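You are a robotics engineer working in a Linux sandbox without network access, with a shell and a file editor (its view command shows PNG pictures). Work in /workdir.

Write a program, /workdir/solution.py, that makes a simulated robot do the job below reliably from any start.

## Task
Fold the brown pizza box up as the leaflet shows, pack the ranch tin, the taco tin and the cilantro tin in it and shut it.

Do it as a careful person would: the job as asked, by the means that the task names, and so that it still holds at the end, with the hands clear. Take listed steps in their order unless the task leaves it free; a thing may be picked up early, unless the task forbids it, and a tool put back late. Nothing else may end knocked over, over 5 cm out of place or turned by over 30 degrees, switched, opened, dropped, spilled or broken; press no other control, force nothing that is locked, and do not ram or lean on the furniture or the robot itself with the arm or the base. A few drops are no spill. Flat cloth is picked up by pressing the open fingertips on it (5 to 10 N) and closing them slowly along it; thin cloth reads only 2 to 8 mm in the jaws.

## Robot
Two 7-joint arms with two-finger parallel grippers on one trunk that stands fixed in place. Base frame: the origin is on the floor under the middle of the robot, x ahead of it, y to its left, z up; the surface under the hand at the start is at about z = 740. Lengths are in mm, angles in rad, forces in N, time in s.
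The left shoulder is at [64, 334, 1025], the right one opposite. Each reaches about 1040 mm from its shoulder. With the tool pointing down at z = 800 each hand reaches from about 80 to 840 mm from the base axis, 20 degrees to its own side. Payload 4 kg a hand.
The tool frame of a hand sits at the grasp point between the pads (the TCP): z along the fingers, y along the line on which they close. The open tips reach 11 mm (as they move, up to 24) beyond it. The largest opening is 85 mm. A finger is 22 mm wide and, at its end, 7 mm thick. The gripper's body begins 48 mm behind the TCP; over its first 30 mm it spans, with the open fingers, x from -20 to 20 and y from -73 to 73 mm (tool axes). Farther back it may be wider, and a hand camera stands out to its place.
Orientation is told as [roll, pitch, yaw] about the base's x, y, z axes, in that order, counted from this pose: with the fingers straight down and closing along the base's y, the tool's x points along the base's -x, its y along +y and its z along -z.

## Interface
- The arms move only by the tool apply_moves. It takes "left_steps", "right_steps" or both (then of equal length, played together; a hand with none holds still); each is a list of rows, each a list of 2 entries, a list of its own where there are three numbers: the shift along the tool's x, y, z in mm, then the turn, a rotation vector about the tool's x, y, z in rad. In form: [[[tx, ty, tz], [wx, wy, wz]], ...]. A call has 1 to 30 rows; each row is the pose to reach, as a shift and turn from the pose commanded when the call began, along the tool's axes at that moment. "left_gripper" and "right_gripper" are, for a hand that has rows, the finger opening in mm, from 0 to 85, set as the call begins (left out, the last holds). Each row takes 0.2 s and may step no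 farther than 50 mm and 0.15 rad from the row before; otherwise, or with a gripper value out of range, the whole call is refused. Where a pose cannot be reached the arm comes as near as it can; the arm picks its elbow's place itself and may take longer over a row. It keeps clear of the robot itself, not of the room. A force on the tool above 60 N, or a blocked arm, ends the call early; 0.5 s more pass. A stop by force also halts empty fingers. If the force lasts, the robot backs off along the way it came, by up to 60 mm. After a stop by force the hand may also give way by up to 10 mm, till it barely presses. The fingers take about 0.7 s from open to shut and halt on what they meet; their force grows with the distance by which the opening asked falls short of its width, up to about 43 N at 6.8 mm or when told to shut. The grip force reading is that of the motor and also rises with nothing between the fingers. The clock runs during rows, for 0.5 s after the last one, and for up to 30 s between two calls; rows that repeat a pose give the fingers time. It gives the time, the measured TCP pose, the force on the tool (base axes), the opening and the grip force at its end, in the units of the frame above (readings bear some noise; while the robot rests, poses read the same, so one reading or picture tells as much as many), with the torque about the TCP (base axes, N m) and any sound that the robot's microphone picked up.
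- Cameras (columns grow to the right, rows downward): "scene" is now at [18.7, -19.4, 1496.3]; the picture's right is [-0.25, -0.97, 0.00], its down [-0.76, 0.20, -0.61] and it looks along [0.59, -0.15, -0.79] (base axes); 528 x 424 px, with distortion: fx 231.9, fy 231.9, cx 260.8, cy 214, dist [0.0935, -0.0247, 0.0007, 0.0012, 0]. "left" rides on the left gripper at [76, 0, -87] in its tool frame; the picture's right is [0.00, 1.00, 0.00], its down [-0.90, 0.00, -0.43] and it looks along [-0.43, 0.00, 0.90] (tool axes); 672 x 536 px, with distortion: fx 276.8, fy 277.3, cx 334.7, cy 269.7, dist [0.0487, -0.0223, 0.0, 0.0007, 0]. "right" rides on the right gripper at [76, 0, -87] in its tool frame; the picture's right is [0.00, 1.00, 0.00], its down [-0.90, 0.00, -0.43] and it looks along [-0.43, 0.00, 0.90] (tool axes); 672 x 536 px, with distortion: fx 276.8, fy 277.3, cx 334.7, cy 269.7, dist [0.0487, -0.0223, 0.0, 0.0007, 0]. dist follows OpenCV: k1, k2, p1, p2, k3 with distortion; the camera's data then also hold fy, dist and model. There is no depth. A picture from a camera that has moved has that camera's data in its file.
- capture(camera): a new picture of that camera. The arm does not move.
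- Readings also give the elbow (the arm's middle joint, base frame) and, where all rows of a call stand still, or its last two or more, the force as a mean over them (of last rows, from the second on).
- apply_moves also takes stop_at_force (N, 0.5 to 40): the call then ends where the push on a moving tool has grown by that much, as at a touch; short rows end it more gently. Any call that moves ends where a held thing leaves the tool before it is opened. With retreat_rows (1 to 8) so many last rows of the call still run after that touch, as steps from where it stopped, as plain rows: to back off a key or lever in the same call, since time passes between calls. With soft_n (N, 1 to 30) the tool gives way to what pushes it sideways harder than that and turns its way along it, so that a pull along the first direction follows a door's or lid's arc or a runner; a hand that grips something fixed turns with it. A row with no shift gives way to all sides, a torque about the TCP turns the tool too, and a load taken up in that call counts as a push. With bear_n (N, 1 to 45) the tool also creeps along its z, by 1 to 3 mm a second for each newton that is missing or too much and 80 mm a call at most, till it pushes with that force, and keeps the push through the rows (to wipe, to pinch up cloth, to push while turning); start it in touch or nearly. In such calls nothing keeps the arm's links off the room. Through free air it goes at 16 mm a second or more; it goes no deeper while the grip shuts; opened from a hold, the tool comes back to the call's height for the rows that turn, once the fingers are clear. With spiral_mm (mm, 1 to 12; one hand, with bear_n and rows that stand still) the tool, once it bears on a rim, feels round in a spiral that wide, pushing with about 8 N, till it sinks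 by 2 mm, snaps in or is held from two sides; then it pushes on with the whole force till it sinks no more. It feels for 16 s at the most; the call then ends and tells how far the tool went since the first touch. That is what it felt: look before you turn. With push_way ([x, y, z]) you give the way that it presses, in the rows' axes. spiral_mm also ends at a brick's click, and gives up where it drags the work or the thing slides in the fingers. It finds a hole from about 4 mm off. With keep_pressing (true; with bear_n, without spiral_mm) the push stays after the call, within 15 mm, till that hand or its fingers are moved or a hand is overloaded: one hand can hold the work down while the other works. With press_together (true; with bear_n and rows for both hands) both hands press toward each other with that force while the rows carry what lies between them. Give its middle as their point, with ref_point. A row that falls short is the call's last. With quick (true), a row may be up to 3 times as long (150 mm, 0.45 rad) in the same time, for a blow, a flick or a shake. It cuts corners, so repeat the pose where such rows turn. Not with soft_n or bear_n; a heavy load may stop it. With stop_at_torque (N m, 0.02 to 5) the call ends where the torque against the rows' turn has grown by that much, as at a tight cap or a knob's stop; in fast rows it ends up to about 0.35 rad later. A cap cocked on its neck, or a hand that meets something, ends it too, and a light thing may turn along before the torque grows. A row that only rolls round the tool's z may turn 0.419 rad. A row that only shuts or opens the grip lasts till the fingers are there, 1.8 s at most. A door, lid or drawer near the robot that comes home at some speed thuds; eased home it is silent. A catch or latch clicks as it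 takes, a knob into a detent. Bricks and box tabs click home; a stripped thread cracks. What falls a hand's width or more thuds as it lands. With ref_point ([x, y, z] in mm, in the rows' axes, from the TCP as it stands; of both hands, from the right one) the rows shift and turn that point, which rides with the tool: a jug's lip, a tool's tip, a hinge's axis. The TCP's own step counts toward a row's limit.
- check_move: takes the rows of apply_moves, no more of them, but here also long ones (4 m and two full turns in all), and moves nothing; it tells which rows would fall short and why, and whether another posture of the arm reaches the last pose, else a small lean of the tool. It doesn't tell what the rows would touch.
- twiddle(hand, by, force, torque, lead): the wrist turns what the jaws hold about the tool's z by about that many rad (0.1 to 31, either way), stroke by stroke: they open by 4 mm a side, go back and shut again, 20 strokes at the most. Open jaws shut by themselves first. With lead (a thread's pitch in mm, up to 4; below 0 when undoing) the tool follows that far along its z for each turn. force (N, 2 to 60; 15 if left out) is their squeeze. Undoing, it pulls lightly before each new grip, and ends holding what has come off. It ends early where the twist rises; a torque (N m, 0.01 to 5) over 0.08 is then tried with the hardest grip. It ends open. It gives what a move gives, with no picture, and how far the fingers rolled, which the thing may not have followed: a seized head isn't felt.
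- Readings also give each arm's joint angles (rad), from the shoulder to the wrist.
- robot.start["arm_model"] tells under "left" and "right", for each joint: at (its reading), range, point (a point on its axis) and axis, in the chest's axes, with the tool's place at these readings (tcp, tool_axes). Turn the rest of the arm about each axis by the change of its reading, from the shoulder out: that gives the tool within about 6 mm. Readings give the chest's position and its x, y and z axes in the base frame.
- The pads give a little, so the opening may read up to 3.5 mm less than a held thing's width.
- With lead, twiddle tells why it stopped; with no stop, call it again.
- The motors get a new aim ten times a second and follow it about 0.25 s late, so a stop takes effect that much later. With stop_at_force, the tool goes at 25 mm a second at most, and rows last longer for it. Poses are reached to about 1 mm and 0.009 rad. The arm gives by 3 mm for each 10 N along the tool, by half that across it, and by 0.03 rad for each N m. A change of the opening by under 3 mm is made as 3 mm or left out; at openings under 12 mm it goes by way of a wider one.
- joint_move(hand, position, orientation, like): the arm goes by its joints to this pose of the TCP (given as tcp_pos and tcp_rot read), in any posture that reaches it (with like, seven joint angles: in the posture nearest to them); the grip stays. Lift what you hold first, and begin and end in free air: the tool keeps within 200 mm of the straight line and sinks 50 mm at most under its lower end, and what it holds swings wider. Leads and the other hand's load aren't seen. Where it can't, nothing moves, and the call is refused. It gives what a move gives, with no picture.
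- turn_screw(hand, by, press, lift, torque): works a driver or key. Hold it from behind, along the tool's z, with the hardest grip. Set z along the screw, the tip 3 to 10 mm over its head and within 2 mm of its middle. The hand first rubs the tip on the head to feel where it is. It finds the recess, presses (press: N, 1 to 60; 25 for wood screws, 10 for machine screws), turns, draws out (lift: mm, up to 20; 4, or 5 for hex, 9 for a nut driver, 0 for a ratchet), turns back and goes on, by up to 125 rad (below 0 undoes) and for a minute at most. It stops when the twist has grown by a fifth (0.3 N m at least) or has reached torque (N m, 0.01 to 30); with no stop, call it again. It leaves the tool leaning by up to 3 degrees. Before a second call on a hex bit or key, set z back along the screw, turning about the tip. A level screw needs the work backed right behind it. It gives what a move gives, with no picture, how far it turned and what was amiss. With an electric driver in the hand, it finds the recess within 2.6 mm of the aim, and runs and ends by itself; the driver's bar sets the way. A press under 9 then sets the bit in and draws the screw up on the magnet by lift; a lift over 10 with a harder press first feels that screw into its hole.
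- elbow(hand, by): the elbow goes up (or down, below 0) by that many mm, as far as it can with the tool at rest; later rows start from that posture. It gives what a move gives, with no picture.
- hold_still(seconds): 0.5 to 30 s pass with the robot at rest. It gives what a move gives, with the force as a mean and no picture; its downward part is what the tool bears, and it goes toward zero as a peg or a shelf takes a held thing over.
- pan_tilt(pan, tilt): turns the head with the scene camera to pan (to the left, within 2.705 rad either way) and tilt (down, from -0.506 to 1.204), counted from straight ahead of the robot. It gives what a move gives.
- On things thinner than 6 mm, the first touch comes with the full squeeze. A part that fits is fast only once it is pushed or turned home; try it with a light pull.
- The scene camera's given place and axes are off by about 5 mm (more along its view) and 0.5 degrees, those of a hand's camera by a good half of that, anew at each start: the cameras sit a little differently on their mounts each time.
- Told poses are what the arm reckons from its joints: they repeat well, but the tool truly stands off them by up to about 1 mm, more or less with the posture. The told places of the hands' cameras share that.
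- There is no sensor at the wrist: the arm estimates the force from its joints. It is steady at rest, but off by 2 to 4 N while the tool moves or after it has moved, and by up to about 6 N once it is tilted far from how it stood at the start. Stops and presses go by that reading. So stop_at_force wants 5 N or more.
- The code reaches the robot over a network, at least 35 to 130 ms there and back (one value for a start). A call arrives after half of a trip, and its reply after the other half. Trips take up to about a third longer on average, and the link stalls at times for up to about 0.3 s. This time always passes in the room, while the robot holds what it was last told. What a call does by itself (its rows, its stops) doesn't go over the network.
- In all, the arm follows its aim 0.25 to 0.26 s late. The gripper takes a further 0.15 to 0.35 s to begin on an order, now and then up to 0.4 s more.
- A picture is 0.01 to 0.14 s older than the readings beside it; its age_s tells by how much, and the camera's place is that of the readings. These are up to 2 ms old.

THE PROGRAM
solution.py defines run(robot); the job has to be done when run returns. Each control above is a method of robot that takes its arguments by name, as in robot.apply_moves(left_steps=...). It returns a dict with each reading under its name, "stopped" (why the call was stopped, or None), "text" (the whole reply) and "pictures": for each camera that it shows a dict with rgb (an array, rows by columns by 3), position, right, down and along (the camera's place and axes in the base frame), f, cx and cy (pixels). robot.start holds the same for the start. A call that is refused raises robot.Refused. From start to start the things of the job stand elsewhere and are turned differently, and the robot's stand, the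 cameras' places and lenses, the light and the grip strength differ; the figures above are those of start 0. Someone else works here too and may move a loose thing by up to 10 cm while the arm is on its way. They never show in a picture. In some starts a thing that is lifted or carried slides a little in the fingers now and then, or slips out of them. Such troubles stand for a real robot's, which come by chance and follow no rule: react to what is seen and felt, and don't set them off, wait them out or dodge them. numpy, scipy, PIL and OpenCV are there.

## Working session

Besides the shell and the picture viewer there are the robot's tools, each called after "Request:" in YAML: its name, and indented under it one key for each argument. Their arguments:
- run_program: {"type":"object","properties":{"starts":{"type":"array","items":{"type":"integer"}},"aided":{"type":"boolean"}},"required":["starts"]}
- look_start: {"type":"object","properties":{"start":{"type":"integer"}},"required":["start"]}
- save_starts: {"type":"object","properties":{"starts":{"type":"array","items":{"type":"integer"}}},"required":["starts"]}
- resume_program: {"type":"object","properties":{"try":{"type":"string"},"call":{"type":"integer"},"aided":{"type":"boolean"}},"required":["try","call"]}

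Start 0 reads:
time_s: 0.0
left_tcp_pos: [376.4, 4.5, 1018.8]
left_tcp_rot: [-0.002, -0.001, 0.0]
left_ft_force: [0.0, 0.0, 0.0]
left_wrist_torque: [0.0, 0.0, 0.0]
left_finger_gap: 85.2
left_grasp_force: 0.0
left_joint angles: [0.799, 0.368, 0.003, 1.489, -0.002, 1.283, 2.346]
left_elbow: [170.2, 224.9, 1416.9]
right_tcp_pos: [411.1, -472.5, 992.0]
right_tcp_rot: [0.003, 0.0, -0.002]
right_ft_force: [0.0, 0.0, 0.0]
right_wrist_torque: [0.0, 0.0, 0.0]
right_finger_gap: 85.2
right_grasp_force: 0.1
right_joint angles: [0.318, 0.291, 0.915, 1.803, -0.253, 1.169, -2.466]
right_elbow: [182.0, -297.8, 1426.1]
chest position: [0.1, 0.0, 1024.8]
chest axes: [[1.0, -0.0002, 0.0], [0.0002, 1.0, 0.0], [0.0, 0.0, 1.0]]
head pan, tilt: [-0.255, 0.909]
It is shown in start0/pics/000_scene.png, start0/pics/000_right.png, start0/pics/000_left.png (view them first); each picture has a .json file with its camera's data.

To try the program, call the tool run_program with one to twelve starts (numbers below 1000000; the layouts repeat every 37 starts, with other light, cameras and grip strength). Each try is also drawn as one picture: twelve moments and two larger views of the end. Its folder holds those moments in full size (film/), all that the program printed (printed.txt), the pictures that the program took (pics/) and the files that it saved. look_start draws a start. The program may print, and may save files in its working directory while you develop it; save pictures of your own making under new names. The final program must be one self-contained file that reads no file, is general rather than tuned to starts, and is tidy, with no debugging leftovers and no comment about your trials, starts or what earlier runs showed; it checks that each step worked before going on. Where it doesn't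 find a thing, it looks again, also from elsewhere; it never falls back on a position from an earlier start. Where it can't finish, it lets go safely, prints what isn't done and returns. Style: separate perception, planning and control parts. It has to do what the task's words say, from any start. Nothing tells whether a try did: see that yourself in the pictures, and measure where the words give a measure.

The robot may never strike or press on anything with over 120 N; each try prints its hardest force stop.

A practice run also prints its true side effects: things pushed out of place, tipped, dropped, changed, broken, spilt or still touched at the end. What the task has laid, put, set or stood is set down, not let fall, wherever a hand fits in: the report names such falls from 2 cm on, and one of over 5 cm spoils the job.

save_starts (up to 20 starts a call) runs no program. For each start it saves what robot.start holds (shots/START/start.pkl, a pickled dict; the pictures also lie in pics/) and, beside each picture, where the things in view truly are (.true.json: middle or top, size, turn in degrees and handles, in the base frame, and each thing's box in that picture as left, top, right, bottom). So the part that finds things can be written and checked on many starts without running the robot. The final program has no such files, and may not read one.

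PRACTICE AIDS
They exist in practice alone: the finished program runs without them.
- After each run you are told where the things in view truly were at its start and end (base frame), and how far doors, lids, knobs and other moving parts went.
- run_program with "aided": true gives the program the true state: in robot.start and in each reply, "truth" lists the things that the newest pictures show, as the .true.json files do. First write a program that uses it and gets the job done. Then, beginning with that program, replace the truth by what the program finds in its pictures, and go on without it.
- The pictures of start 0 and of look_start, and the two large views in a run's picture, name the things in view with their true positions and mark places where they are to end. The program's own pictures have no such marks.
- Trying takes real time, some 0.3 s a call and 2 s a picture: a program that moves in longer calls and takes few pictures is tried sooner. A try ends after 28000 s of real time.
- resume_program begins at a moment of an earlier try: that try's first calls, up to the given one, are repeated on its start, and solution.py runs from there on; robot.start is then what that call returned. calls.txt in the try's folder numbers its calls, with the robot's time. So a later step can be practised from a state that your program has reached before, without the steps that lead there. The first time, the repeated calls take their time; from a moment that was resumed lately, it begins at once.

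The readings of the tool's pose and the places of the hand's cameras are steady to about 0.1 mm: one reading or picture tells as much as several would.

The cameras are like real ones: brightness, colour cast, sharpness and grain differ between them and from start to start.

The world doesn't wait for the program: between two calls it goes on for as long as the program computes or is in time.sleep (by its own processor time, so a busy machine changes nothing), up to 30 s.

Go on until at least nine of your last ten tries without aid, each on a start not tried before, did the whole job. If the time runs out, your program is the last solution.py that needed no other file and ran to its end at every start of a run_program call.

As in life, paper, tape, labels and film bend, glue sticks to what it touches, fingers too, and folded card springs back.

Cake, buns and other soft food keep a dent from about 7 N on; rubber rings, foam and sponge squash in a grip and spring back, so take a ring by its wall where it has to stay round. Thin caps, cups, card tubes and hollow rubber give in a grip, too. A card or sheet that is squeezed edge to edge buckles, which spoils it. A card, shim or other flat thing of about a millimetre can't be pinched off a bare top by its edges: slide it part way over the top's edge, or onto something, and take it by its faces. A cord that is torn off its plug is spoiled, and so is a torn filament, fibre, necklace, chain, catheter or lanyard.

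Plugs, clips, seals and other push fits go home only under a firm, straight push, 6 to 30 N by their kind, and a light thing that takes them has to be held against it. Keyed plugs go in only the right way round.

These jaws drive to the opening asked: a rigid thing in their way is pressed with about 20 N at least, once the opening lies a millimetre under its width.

```bash
cd /workdir; ls -laR . | head -50; cat start0/pics/*.json; nproc; free -g; python3 -c "import cv2, numpy, scipy; print(cv2.__version__, numpy.__version__, scipy.__version__)"; python3 --version
```

```text
.:
total 16
drwxr-xr-x  4 agent agent 4096 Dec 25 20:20 .
drwxr-xr-x 22 root  root  4096 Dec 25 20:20 ..
drwxr-xr-x  2 agent agent 4096 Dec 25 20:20 pics
drwxr-xr-x  3 agent agent 4096 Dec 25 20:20 start0

./pics:
total 8
drwxr-xr-x 2 agent agent 4096 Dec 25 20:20 .
drwxr-xr-x 4 agent agent 4096 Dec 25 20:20 ..

./start0:
total 12
drwxr-xr-x 3 agent agent 4096 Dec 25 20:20 .
drwxr-xr-x 4 agent agent 4096 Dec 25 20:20 ..
drwxr-xr-x 2 agent agent 4096 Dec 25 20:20 pics

./start0/pics:
total 1152
drwxr-xr-x 2 agent agent   4096 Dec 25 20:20 .
drwxr-xr-x 3 agent agent   4096 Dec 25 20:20 ..
-rw-r--r-- 1 agent agent    268 Jan  1  1970 000_left.json
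-rw-r--r-- 1 agent agent 433104 Jan  1  1970 000_left.png
-rw-r--r-- 1 agent agent    269 Jan  1  1970 000_right.json
-rw-r--r-- 1 agent agent 403215 Jan  1  1970 000_right.png
-rw-r--r-- 1 agent agent    273 Jan  1  1970 000_scene.json
-rw-r--r-- 1 agent agent 318684 Jan  1  1970 000_scene.png
{"position": [299.5, 4.4, 1105.2], "right": [-0.0006, 1.0, -0.0018], "down": [0.9017, 0.0014, 0.4324], "along": [0.4324, -0.0013, -0.9017], "f": 276.8, "cx": 334.7, "cy": 269.7, "fy": 277.3, "dist": [0.0487, -0.0223, 0.0, 0.0007, 0], "model": "radial", "age_s": 0.027}{"position": [335.4, -472.5, 1078.5], "right": [0.0006, 1.0, 0.0026], "down": [0.9021, -0.0016, 0.4315], "along": [0.4316, 0.0022, -0.9021], "f": 276.8, "cx": 334.7, "cy": 269.7, "fy": 277.3, "dist": [0.0487, -0.0223, 0.0, 0.0007, 0], "model": "radial", "age_s": 0.036}{"position": [18.7, -19.4, 1496.3], "right": [-0.2521, -0.9677, 0.0], "down": [-0.7637, 0.199, -0.6141], "along": [0.5942, -0.1548, -0.7892], "f": 231.9, "cx": 260.8, "cy": 214.0, "fy": 231.9, "dist": [0.0935, -0.0247, 0.0007, 0.0012, 0], "model": "radial", "age_s": 0.042}2
               total        used        free      shared  buff/cache   available
Mem:               3           0           3           0           0           3
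Swap:              0           0           0
4.12.0 2.3.5 1.16.1
Python 3.13.15
```

View /workdir/start0/pics/000_scene.png

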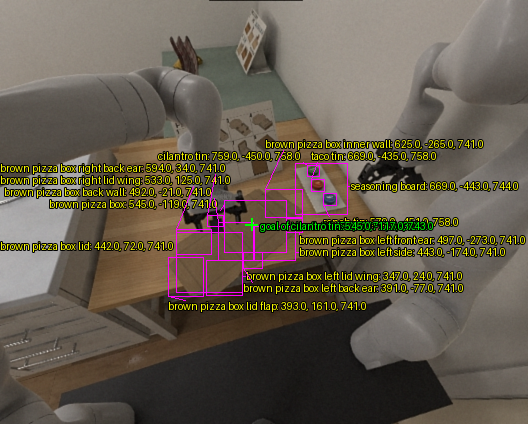

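View /workdir/start0/pics/000_right.png

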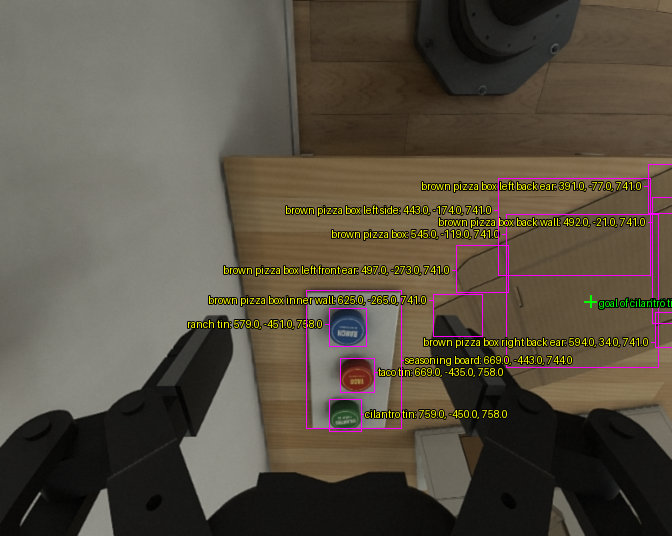

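View /workdir/start0/pics/000_left.png

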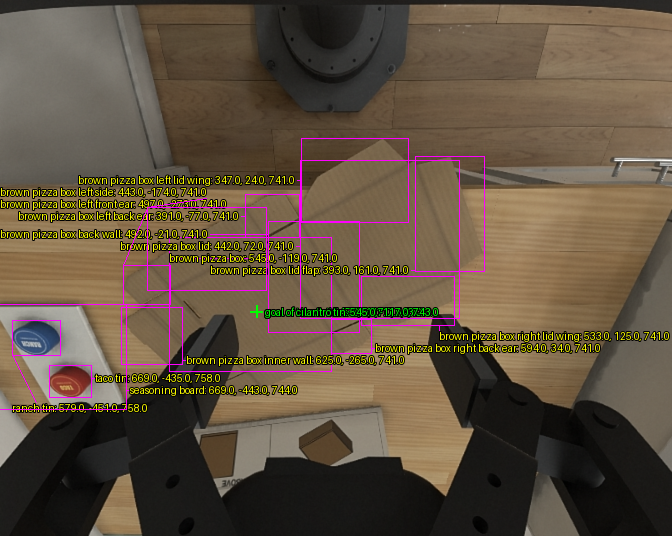

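Request:
save_starts:
  starts: [0,1,2,3,4,5,6,7,8,9,10,11,12,13,14,15,16,17,18,19]

```text
shots/0: start.pkl, pics/000_scene.true.json, pics/000_right.true.json, pics/000_left.true.json
shots/1: start.pkl, pics/000_scene.true.json, pics/000_right.true.json, pics/000_left.true.json
shots/2: start.pkl, pics/000_scene.true.json, pics/000_right.true.json, pics/000_left.true.json
shots/3: start.pkl, pics/000_scene.true.json, pics/000_right.true.json, pics/000_left.true.json
shots/4: start.pkl, pics/000_scene.true.json, pics/000_right.true.json, pics/000_left.true.json
shots/5: start.pkl, pics/000_scene.true.json, pics/000_right.true.json, pics/000_left.true.json
shots/6: start.pkl, pics/000_scene.true.json, pics/000_right.true.json, pics/000_left.true.json
shots/7: start.pkl, pics/000_scene.true.json, pics/000_right.true.json, pics/000_left.true.json
shots/8: start.pkl, pics/000_scene.true.json, pics/000_right.true.json, pics/000_left.true.json
shots/9: start.pkl, pics/000_scene.true.json, pics/000_right.true.json, pics/000_left.true.json
shots/10: start.pkl, pics/000_scene.true.json, pics/000_right.true.json, pics/000_left.true.json
shots/11: start.pkl, pics/000_scene.true.json, pics/000_right.true.json, pics/000_left.true.json
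shots/12: start.pkl, pics/000_scene.true.json, pics/000_right.true.json, pics/000_left.true.json
shots/13: start.pkl, pics/000_scene.true.json, pics/000_right.true.json, pics/000_left.true.json
shots/14: start.pkl, pics/000_scene.true.json, pics/000_right.true.json, pics/000_left.true.json
shots/15: start.pkl, pics/000_scene.true.json, pics/000_right.true.json, pics/000_left.true.json
shots/16: start.pkl, pics/000_scene.true.json, pics/000_right.true.json, pics/000_left.true.json
shots/17: start.pkl, pics/000_scene.true.json, pics/000_right.true.json, pics/000_left.true.json
shots/18: start.pkl, pics/000_scene.true.json, pics/000_right.true.json, pics/000_left.true.json
shots/19: start.pkl, pics/000_scene.true.json, pics/000_right.true.json, pics/000_left.true.json
```

Request:
save_starts:
  starts: [20,21,22,23,24,25,26,27,28,29,30,31,32,33,34,35,36]

```text
shots/20: start.pkl, pics/000_scene.true.json, pics/000_right.true.json, pics/000_left.true.json
shots/21: start.pkl, pics/000_scene.true.json, pics/000_right.true.json, pics/000_left.true.json
shots/22: start.pkl, pics/000_scene.true.json, pics/000_right.true.json, pics/000_left.true.json
shots/23: start.pkl, pics/000_scene.true.json, pics/000_right.true.json, pics/000_left.true.json
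shots/24: start.pkl, pics/000_scene.true.json, pics/000_right.true.json, pics/000_left.true.json
shots/25: start.pkl, pics/000_scene.true.json, pics/000_right.true.json, pics/000_left.true.json
shots/26: start.pkl, pics/000_scene.true.json, pics/000_right.true.json, pics/000_left.true.json
shots/27: start.pkl, pics/000_scene.true.json, pics/000_right.true.json, pics/000_left.true.json
shots/28: start.pkl, pics/000_scene.true.json, pics/000_right.true.json, pics/000_left.true.json
shots/29: start.pkl, pics/000_scene.true.json, pics/000_right.true.json, pics/000_left.true.json
shots/30: start.pkl, pics/000_scene.true.json, pics/000_right.true.json, pics/000_left.true.json
shots/31: start.pkl, pics/000_scene.true.json, pics/000_right.true.json, pics/000_left.true.json
shots/32: start.pkl, pics/000_scene.true.json, pics/000_right.true.json, pics/000_left.true.json
shots/33: start.pkl, pics/000_scene.true.json, pics/000_right.true.json, pics/000_left.true.json
shots/34: start.pkl, pics/000_scene.true.json, pics/000_right.true.json, pics/000_left.true.json
shots/35: start.pkl, pics/000_scene.true.json, pics/000_right.true.json, pics/000_left.true.json
shots/36: start.pkl, pics/000_scene.true.json, pics/000_right.true.json, pics/000_left.true.json
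```

```bash
cd /workdir; ls -R shots/0; python3 -c "
import json,pickle
d=json.load(open('shots/0/pics/000_scene.true.json'))
print(type(d))
for x in (d if isinstance(d,list) else d.items()): print(x)
s=pickle.load(open('shots/0/start.pkl','rb'))
for k,v in s.items():
    if k=='pictures':
        for c,p in v.items(): print(c,{a:(b if a!='rgb' else b.shape) for a,b in p.items()})
    else: print(k,':',v)
"
```

```text
shots/0:
pics
start.pkl

shots/0/pics:
000_left.json
000_left.png
000_left.true.json
000_right.json
000_right.png
000_right.true.json
000_scene.json
000_scene.png
000_scene.true.json
<class 'dict'>
('time_s', 0.0)
('things', [{'name': 'brown pizza box', 'centre': [545.0, -119.0, 741.0], 'size': [183.0, 173.0, 3.0], 'yaw': 28.0, 'tilt': 0, 'foot_top_z': [740.0, 743.0], 'box': [224, 200, 286, 252]}, {'name': 'ranch tin', 'centre': [579.0, -451.0, 758.0], 'size': [52.0, 52.0, 20.0], 'yaw': -95.0, 'tilt': 0, 'foot_top_z': [748.0, 768.0], 'box': [323, 193, 336, 205]}, {'name': 'brown pizza box inside', 'top': [545.0, -117.0, 743.0], 'size': [156.0, 136.0], 'yaw': 28.0}, {'name': 'taco tin', 'centre': [669.0, -435.0, 758.0], 'size': [52.0, 52.0, 20.0], 'yaw': -88.0, 'tilt': 0, 'foot_top_z': [748.0, 768.0], 'box': [311, 179, 324, 191]}, {'name': 'cilantro tin', 'centre': [759.0, -450.0, 758.0], 'size': [52.0, 52.0, 20.0], 'yaw': -81.0, 'tilt': 0, 'foot_top_z': [748.0, 768.0], 'box': [307, 165, 319, 176]}, {'name': 'brown pizza box left lid wing', 'centre': [347.0, 24.0, 741.0], 'handles': [[329.0, 27.0, 741.0]], 'moves': 'turns', 'axis': [-0.48, 0.88, 0.0], 'pivot': [365.0, 31.0, 741.0], 'now': 0.0, 'shut_open': [90.0, 0.0], 'box': [206, 260, 242, 295]}, {'name': 'brown pizza box left back ear', 'centre': [391.0, -77.0, 741.0], 'handles': [[389.0, -54.0, 741.0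]], 'moves': 'turns', 'axis': [0.88, 0.48, 0.0], 'pivot': [403.0, -102.0, 741.0], 'now': 0.0, 'shut_open': [90.0, 0.0], 'box': [243, 252, 262, 268]}, {'name': 'brown pizza box lid', 'centre': [442.0, 72.0, 741.0], 'moves': 'turns', 'axis': [0.88, 0.48, 0.0], 'pivot': [481.0, 0.0, 741.0], 'now': -0.0, 'shut_open': [90.0, 0.0], 'box': [176, 232, 242, 292]}, {'name': 'brown pizza box back wall', 'centre': [492.0, -21.0, 741.0], 'moves': 'turns', 'axis': [0.88, 0.48, 0.0], 'pivot': [504.0, -43.0, 741.0], 'now': -0.0, 'shut_open': [90.0, 0.0], 'box': [218, 222, 253, 260]}, {'name': 'brown pizza box lid flap', 'centre': [393.0, 161.0, 741.0], 'handles': [[387.0, 173.0, 741.0]], 'moves': 'turns', 'axis': [0.88, 0.48, 0.0], 'pivot': [403.0, 143.0, 741.0], 'now': 0.0, 'shut_open': [90.0, 0.0], 'box': [168, 257, 203, 296]}, {'name': 'brown pizza box left front ear', 'centre': [497.0, -273.0, 741.0], 'handles': [[516.0, -288.0, 741.0]], 'moves': 'turns', 'axis': [-0.88, -0.48, 0.0], 'pivot': [482.0, -248.0, 741.0], 'now': -0.0, 'shut_open': [90.0, 0.0], 'box': [286, 218, 302, 232]}, {'name': 'brown pizza box left side', 'centre': [443.0, -174.0, 741.0], 'moves': 'turns', 'axis': [-0.48, 0.88, 0.0], 'pivot': [465.0, -163.0, 741.0], 'now': 0.0, 'shut_open': [90.0, 0.0], 'box': [254, 226, 295, 260]}, {'name': 'brown pizza box right lid wing', 'centre': [533.0, 125.0, 741.0], 'handles': [[540.0, 142.0, 741.0]], 'moves': 'turns', 'axis': [0.48, -0.88, 0.0], 'pivot': [518.0, 114.0, 741.0], 'now': 0.0, 'shut_open': [90.0, 0.0], 'box': [176, 229, 211, 254]}, {'name': 'brown pizza box right back ear', 'centre': [594.0, 34.0, 741.0], 'handles': [[581.0, 50.0, 741.0]], 'moves': 'turns', 'axis': [0.88, 0.48, 0.0], 'pivot': [608.0, 10.0, 741.0], 'now': 0.0, 'shut_open': [90.0, 0.0], 'box': [207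, 215, 223, 226]}, {'name': 'seasoning board', 'centre': [669.0, -443.0, 744.0], 'size': [130.0, 280.0, 8.0], 'yaw': -90.0, 'tilt': 0, 'foot_top_z': [740.0, 748.0], 'box': [295, 163, 347, 214]}, {'name': 'brown pizza box inner wall', 'centre': [625.0, -265.0, 741.0], 'handles': [[632.0, -280.0, 741.0]], 'moves': 'turns', 'axis': [-0.88, -0.48, 0.0], 'pivot': [613.0, -244.0, 741.0], 'now': -0.0, 'shut_open': [90.0, 0.0], 'box': [265, 189, 302, 217]}])
stopped : None
text : time_s: 0.0
left_tcp_pos: [376.4, 4.5, 1018.8]
left_tcp_rot: [-0.002, -0.001, 0.0]
left_ft_force: [0.0, 0.0, 0.0]
left_wrist_torque: [0.0, 0.0, 0.0]
left_finger_gap: 85.2
left_grasp_force: 0.0
left_joint angles: [0.799, 0.368, 0.003, 1.489, -0.002, 1.283, 2.346]
left_elbow: [170.2, 224.9, 1416.9]
right_tcp_pos: [411.1, -472.5, 992.0]
right_tcp_rot: [0.003, 0.0, -0.002]
right_ft_force: [0.0, 0.0, 0.0]
right_wrist_torque: [0.0, 0.0, 0.0]
right_finger_gap: 85.2
right_grasp_force: 0.1
right_joint angles: [0.318, 0.291, 0.915, 1.803, -0.253, 1.169, -2.466]
right_elbow: [182.0, -297.8, 1426.1]
chest position: [0.1, 0.0, 1024.8]
chest axes: [[1.0, -0.0002, 0.0], [0.0002, 1.0, 0.0], [0.0, 0.0, 1.0]]
head pan, tilt: [-0.255, 0.909]
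time_s : 0.0
left_tcp_pos : [376.4, 4.5, 1018.8]
left_tcp_rot : [-0.002, -0.001, 0.0]
left_ft_force : [0.0, 0.0, 0.0]
left_wrist_torque : [0.0, 0.0, 0.0]
left_finger_gap : 85.2
left_grasp_force : 0.0
left_joint angles : [0.799, 0.368, 0.003, 1.489, -0.002, 1.283, 2.346]
left_elbow : [170.2, 224.9, 1416.9]
right_tcp_pos : [411.1, -472.5, 992.0]
right_tcp_rot : [0.003, 0.0, -0.002]
right_ft_force : [0.0, 0.0, 0.0]
right_wrist_torque : [0.0, 0.0, 0.0]
right_finger_gap : 85.2
right_grasp_force : 0.1
right_joint angles : [0.318, 0.291, 0.915, 1.803, -0.253, 1.169, -2.466]
right_elbow : [182.0, -297.8, 1426.1]
chest position : [0.1, 0.0, 1024.8]
chest axes : [[1.0, -0.0002, 0.0], [0.0002, 1.0, 0.0], [0.0, 0.0, 1.0]]
head pan, tilt : [-0.255, 0.909]
scene {'position': array([  18.7,  -19.4, 1496.3]), 'right': array([-0.2521, -0.9677,  0.    ]), 'down': array([-0.7637,  0.199 , -0.6141]), 'along': array([ 0.5942, -0.1548, -0.7892]), 'f': 231.9, 'cx': 260.8, 'cy': 214.0, 'fy': 231.9, 'dist': array([ 0.0935, -0.0247,  0.0007,  0.0012,  0.    ]), 'model': 'radial', 'age_s': 0.042, 'rgb': (424, 528, 3)}
right {'position': array([ 335.4, -472.5, 1078.5]), 'right': array([6.0e-04, 1.0e+00, 2.6e-03]), 'down': array([ 0.9021, -0.0016,  0.4315]), 'along': array([ 0.4316,  0.0022, -0.9021]), 'f': 276.8, 'cx': 334.7, 'cy': 269.7, 'fy': 277.3, 'dist': array([ 0.0487, -0.0223,  0.    ,  0.0007,  0.    ]), 'model': 'radial', 'age_s': 0.036, 'rgb': (536, 672, 3)}
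left {'position': array([ 299.5,    4.4, 1105.2]), 'right': array([-6.0e-04,  1.0e+00, -1.8e-03]), 'down': array([0.9017, 0.0014, 0.4324]), 'along': array([ 0.4324, -0.0013, -0.9017]), 'f': 276.8, 'cx': 334.7, 'cy': 269.7, 'fy': 277.3, 'dist': array([ 0.0487, -0.0223,  0.    ,  0.0007,  0.    ]), 'model': 'radial', 'age_s': 0.027, 'rgb': (536, 672, 3)}
arm_model : {'left': {'at': [0.79866, 0.36879, 0.00314, 1.48859, -0.00122, 1.28247, 2.3466], 'range': [[-3.05433, 3.05433], [-2.19911, 2.19911], [-3.05433, 3.05433], [0.03491, 2.53073], [-3.05433, 3.05433], [-2.04204, 2.04204], [-3.05433, 3.05433]], 'point': [[60.0, 330.0, -128.4], [63.9, 333.7, 0.0], [121.3, 283.9, 196.2], [169.7, 225.1, 392.5], [305.1, 77.8, 333.5], [376.1, 5.1, 303.6], [376.1, 4.8, 136.1]], 'axis': [[0.0, 0.0, -1.0], [0.7164, 0.6977, 0.0], [0.2515, -0.2583, 0.9327], [0.7144, 0.6997, 0.0011], [0.6714, -0.685, -0.2827], [0.7141, 0.7, -0.0001], [0.0011, -0.0013, -1.0]], 'slides': [False, False, False, False, False, False, False], 'tcp': [376.3, 4.6, -5.9], 'tool_axes': [[-1.0, 0.0003, -0.0011], [0.0003, 1.0, -0.0013], [0.0011, -0.0013, -1.0]]}, 'right': {'at': [0.318, 0.29234, 0.91455, 1.8038, -0.25342, 1.16989, -2.46667], 'range': [[-3.05433, 3.05433], [-2.19911, 2.19911], [-3.05433, 3.05433], [0.03491, 2.53073], [-3.05433, 3.05433], [-2.04204, 2.04204], [-3.05433, 3.05433]], 'point': [[60.0, -330.0, -128.4], [61.7, -335.1, 0.0], [121.3, -322.2, 201.5], [182.2, -298.0, 401.5], [335.2, -412.7, 318.3], [411.4, -473.5, 276.7], [411.4, -472.9, 109.3]], 'axis': [[0.0, 0.0, 1.0], [-0.3127, 0.9498, 0.0], [-0.2737, -0.0901, -0.9576], [0.5299, 0.8168, -0.2283], [-0.7178, 0.5753, 0.3922], [0.6262, 0.7797, 0.0023], [0.0002, -0.0031, 1.0]], 'slides': [False, False, False, False, False, False, False], 'tcp': [411.4, -472.4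, -32.8], 'tool_axes': [[-1.0, 0.0017, 0.0002], [0.0017, 1.0, 0.0031], [-0.0002, 0.0031, -1.0]]}}
```

```bash
cd /workdir; mkdir -p v; python3 -c "
import cv2,numpy as np
a=cv2.imread('shots/0/pics/000_scene.png')
cv2.imwrite('v/a.png',cv2.resize(a,None,fx=2.5,fy=2.5,interpolation=cv2.INTER_CUBIC))
a=cv2.imread('shots/0/pics/000_left.png')
cv2.imwrite('v/b.png',cv2.resize(a,None,fx=2,fy=2,interpolation=cv2.INTER_CUBIC))
"
python3 -c "
import json
for s in range(37):
    th={}
    for c in ['scene','left','right']:
        d=json.load(open(f'shots/{s}/pics/000_{c}.true.json'))
        for t in d['things']: th[t['name']]=t
    b=th.get('brown pizza box'); 
    sb=th.get('seasoning board')
    print(s,b['centre'],b['size'],b['yaw'],'| board',sb and (sb['centre'],sb['yaw']),'|',[ (th[n]['centre'],th[n]['size']) if n in th else None for n in ['ranch tin']], [n for n in th if 'pizza' not in n and n not in ['ranch tin','taco tin','cilantro tin','seasoning board']], len(th))
"

```

```text
0 [545.0, -119.0, 741.0] [183.0, 173.0, 3.0] 28.0 | board ([669.0, -443.0, 744.0], -90.0) | [([579.0, -451.0, 758.0], [52.0, 52.0, 20.0])] [] 16
1 [617.0, -48.0, 741.0] [183.0, 173.0, 3.0] -9.0 | board None | [([789.0, -311.0, 758.0], [52.0, 52.0, 20.0])] [] 16
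2 [632.0, 14.0, 741.0] [183.0, 173.0, 3.0] 2.0 | board ([617.0, -296.0, 744.0], 83.0) | [([707.0, -299.0, 758.0], [52.0, 52.0, 20.0])] [] 16
3 [611.0, -45.0, 741.0] [183.0, 173.0, 3.0] -25.0 | board None | [([542.0, -434.0, 758.0], [52.0, 52.0, 20.0])] [] 13
4 [603.0, -28.0, 741.0] [183.0, 173.0, 3.0] -17.0 | board ([632.0, -357.0, 744.0], 120.0) | [([706.0, -305.0, 758.0], [52.0, 52.0, 20.0])] [] 15
5 [653.0, -82.0, 741.0] [183.0, 173.0, 3.0] 0.0 | board ([710.0, -444.0, 744.0], 126.0) | [([778.0, -385.0, 758.0], [52.0, 52.0, 20.0])] [] 16
6 [507.0, 13.0, 741.0] [183.0, 173.0, 3.0] -15.0 | board ([627.0, -313.0, 744.0], -96.0) | [([537.0, -311.0, 758.0], [52.0, 52.0, 20.0])] [] 16
7 [628.0, -59.0, 741.0] [183.0, 173.0, 3.0] -14.0 | board ([685.0, -381.0, 744.0], 62.0) | [([768.0, -416.0, 758.0], [52.0, 52.0, 20.0])] [] 16
8 [417.0, -14.0, 741.0] [183.0, 173.0, 3.0] 23.0 | board ([506.0, -359.0, 744.0], -119.0) | [([423.0, -323.0, 758.0], [52.0, 52.0, 20.0])] [] 16
9 [455.0, 29.0, 741.0] [183.0, 173.0, 3.0] 23.0 | board ([564.0, -337.0, 744.0], 64.0) | [([649.0, -370.0, 758.0], [52.0, 52.0, 20.0])] [] 16
10 [649.0, -64.0, 741.0] [183.0, 173.0, 3.0] 16.0 | board ([717.0, -430.0, 744.0], -103.0) | [([627.0, -417.0, 758.0], [52.0, 52.0, 20.0])] [] 16
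11 [577.0, 16.0, 741.0] [183.0, 173.0, 3.0] 7.0 | board ([542.0, -362.0, 744.0], -112.0) | [([456.0, -337.0, 758.0], [52.0, 52.0, 20.0])] [] 16
12 [658.0, -65.0, 741.0] [183.0, 173.0, 3.0] 7.0 | board ([595.0, -338.0, 744.0], -115.0) | [([510.0, -308.0, 758.0], [52.0, 52.0, 20.0])] [] 13
13 [583.0, -158.0, 741.0] [183.0, 173.0, 3.0] 23.0 | board ([517.0, -482.0, 744.0], -77.0) | [([431.0, -509.0, 758.0], [52.0, 52.0, 20.0])] [] 16
14 [574.0, -42.0, 741.0] [183.0, 173.0, 3.0] -26.0 | board ([721.0, -370.0, 744.0], -106.0) | [([633.0, -353.0, 758.0], [52.0, 52.0, 20.0])] [] 16
15 [604.0, -15.0, 741.0] [183.0, 173.0, 3.0] 10.0 | board None | [([837.0, -397.0, 758.0], [52.0, 52.0, 20.0])] [] 16
16 [628.0, -28.0, 741.0] [183.0, 173.0, 3.0] 24.0 | board None | [([664.0, -414.0, 758.0], [52.0, 52.0, 20.0])] [] 16
17 [617.0, -35.0, 741.0] [183.0, 173.0, 3.0] -8.0 | board ([713.0, -319.0, 744.0], 98.0) | [([801.0, -298.0, 758.0], [52.0, 52.0, 20.0])] [] 16
18 [532.0, -86.0, 741.0] [183.0, 173.0, 3.0] -1.0 | board ([626.0, -363.0, 744.0], -97.0) | [([535.0, -361.0, 758.0], [52.0, 52.0, 20.0])] [] 16
19 [649.0, 46.0, 741.0] [183.0, 173.0, 3.0] 23.0 | board ([669.0, -357.0, 744.0], -78.0) | [([582.0, -385.0, 758.0], [52.0, 52.0, 20.0])] [] 16
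20 [603.0, -50.0, 741.0] [183.0, 173.0, 3.0] 5.0 | board ([575.0, -373.0, 744.0], -99.0) | [([485.0, -367.0, 758.0], [52.0, 52.0, 20.0])] [] 16
21 [568.0, 33.0, 741.0] [183.0, 173.0, 3.0] 34.0 | board ([684.0, -318.0, 744.0], 67.0) | [([770.0, -345.0, 758.0], [52.0, 52.0, 20.0])] [] 16
22 [635.0, 3.0, 741.0] [183.0, 173.0, 3.0] 7.0 | board ([768.0, -338.0, 744.0], 72.0) | [([856.0, -358.0, 758.0], [52.0, 52.0, 20.0])] [] 16
23 [462.0, 31.0, 741.0] [183.0, 173.0, 3.0] -13.0 | board ([593.0, -310.0, 744.0], 86.0) | [([684.0, -309.0, 758.0], [52.0, 52.0, 20.0])] [] 16
24 [517.0, 32.0, 741.0] [183.0, 173.0, 3.0] -2.0 | board ([599.0, -357.0, 744.0], -113.0) | [([513.0, -328.0, 758.0], [52.0, 52.0, 20.0])] [] 16
25 [502.0, -14.0, 741.0] [183.0, 173.0, 3.0] 19.0 | board ([638.0, -300.0, 744.0], 103.0) | [([724.0, -273.0, 758.0], [52.0, 52.0, 20.0])] [] 16
26 [567.0, -23.0, 741.0] [183.0, 173.0, 3.0] -8.0 | board ([494.0, -371.0, 744.0], 71.0) | [([582.0, -392.0, 758.0], [52.0, 52.0, 20.0])] [] 16
27 [569.0, -6.0, 741.0] [183.0, 173.0, 3.0] 3.0 | board ([694.0, -349.0, 744.0], -107.0) | [([605.0, -331.0, 758.0], [52.0, 52.0, 20.0])] [] 16
28 [553.0, -45.0, 741.0] [183.0, 173.0, 3.0] -4.0 | board ([626.0, -367.0, 744.0], 112.0) | [([706.0, -326.0, 758.0], [52.0, 52.0, 20.0])] [] 16
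29 [653.0, -34.0, 741.0] [183.0, 173.0, 3.0] -8.0 | board ([629.0, -347.0, 744.0], -83.0) | [([540.0, -366.0, 758.0], [52.0, 52.0, 20.0])] [] 14
30 [538.0, -70.0, 741.0] [183.0, 173.0, 3.0] 32.0 | board None | [([746.0, -389.0, 758.0], [52.0, 52.0, 20.0])] [] 16
31 [510.0, 8.0, 741.0] [183.0, 173.0, 3.0] 2.0 | board None | [([725.0, -355.0, 758.0], [52.0, 52.0, 20.0])] [] 16
32 [640.0, -77.0, 741.0] [183.0, 173.0, 3.0] -3.0 | board ([831.0, -458.0, 744.0], -69.0) | [([750.0, -498.0, 758.0], [52.0, 52.0, 20.0])] [] 16
33 [548.0, -45.0, 741.0] [183.0, 173.0, 3.0] -1.0 | board ([693.0, -404.0, 744.0], 79.0) | [([783.0, -413.0, 758.0], [52.0, 52.0, 20.0])] [] 16
34 [618.0, 6.0, 741.0] [183.0, 173.0, 3.0] 9.0 | board ([668.0, -300.0, 744.0], -75.0) | [([583.0, -331.0, 758.0], [52.0, 52.0, 20.0])] [] 16
35 [564.0, -59.0, 741.0] [183.0, 173.0, 3.0] -20.0 | board ([609.0, -376.0, 744.0], 83.0) | [([699.0, -379.0, 758.0], [52.0, 52.0, 20.0])] [] 16
36 [653.0, 15.0, 741.0] [183.0, 173.0, 3.0] 1.0 | board ([694.0, -387.0, 744.0], -101.0) | [([604.0, -378.0, 758.0], [52.0, 52.0, 20.0])] [] 15
```

View /workdir/v/a.png

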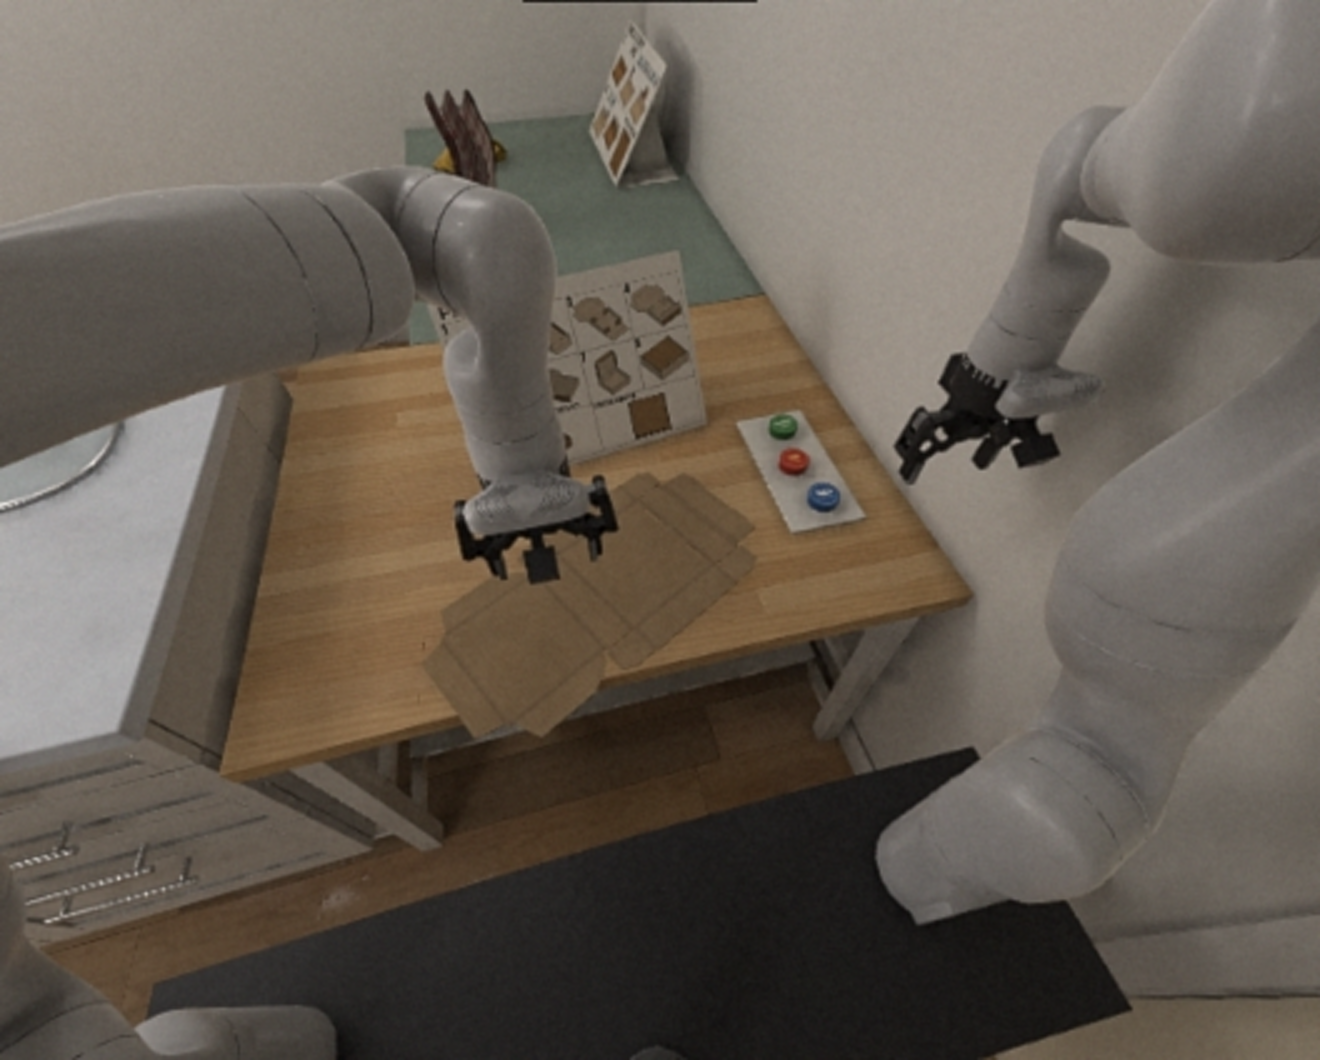

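View /workdir/v/b.png

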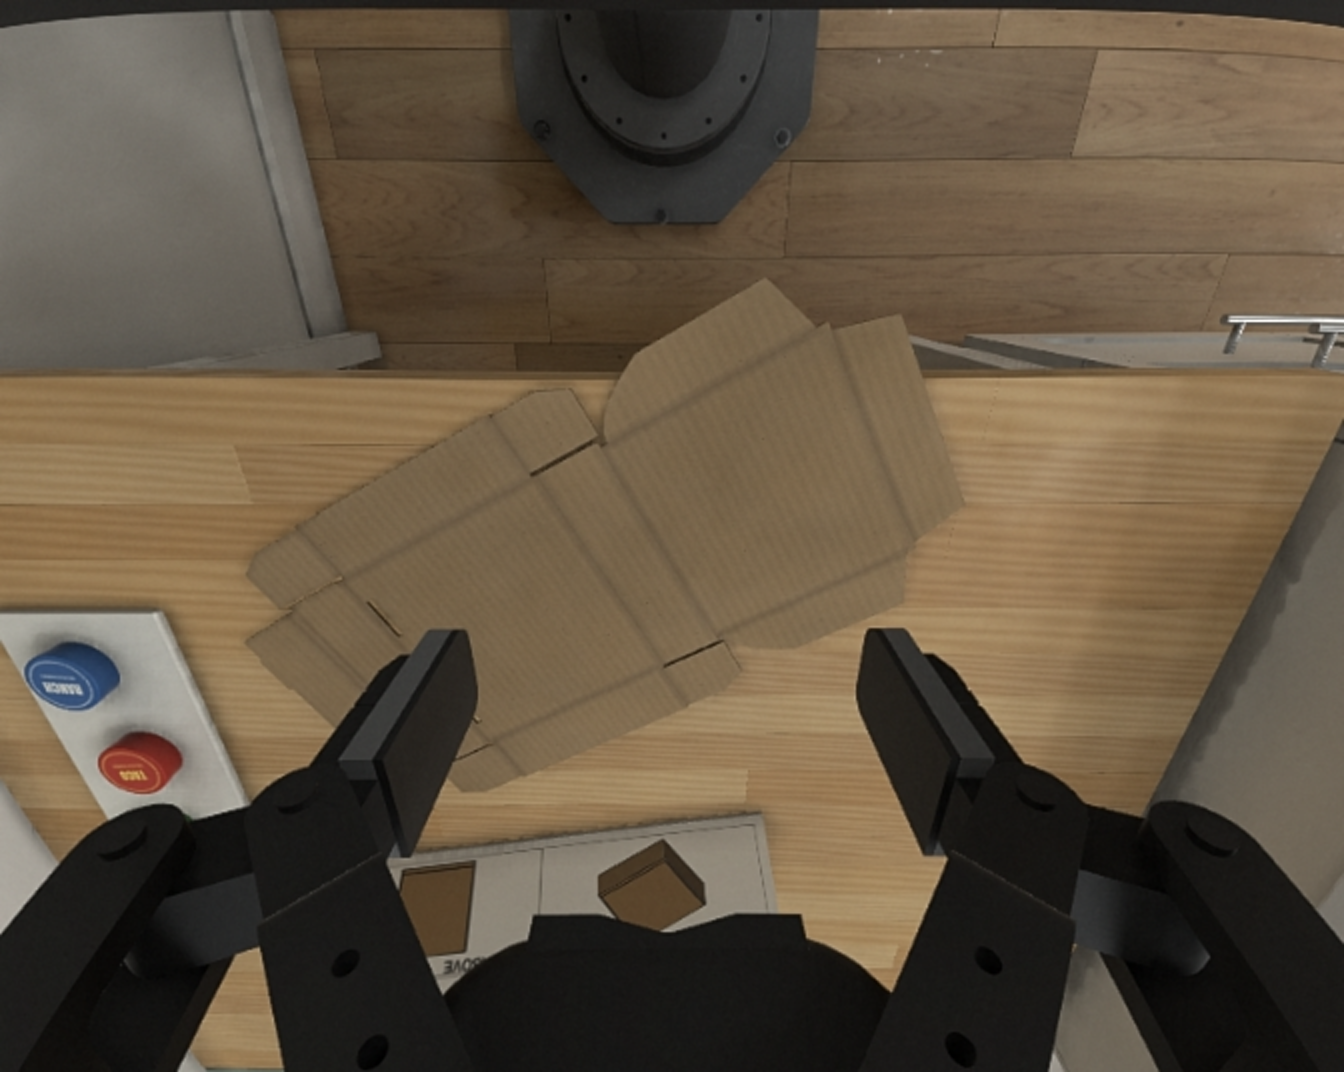

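```bash
cd /workdir; python3 -c "
import cv2,numpy as np
for k in range(4):
    ims=[]
    for s in range(k*9+1,k*9+10):
        a=cv2.imread(f'shots/{s}/pics/000_scene.png'); cv2.putText(a,str(s),(5,25),0,0.9,(0,255,255),2); ims.append(a)
    cv2.imwrite(f'v/m{k}.png',np.vstack([np.hstack(ims[i*3:i*3+3]) for i in range(3)]))
"

```

```text
(no output)
```

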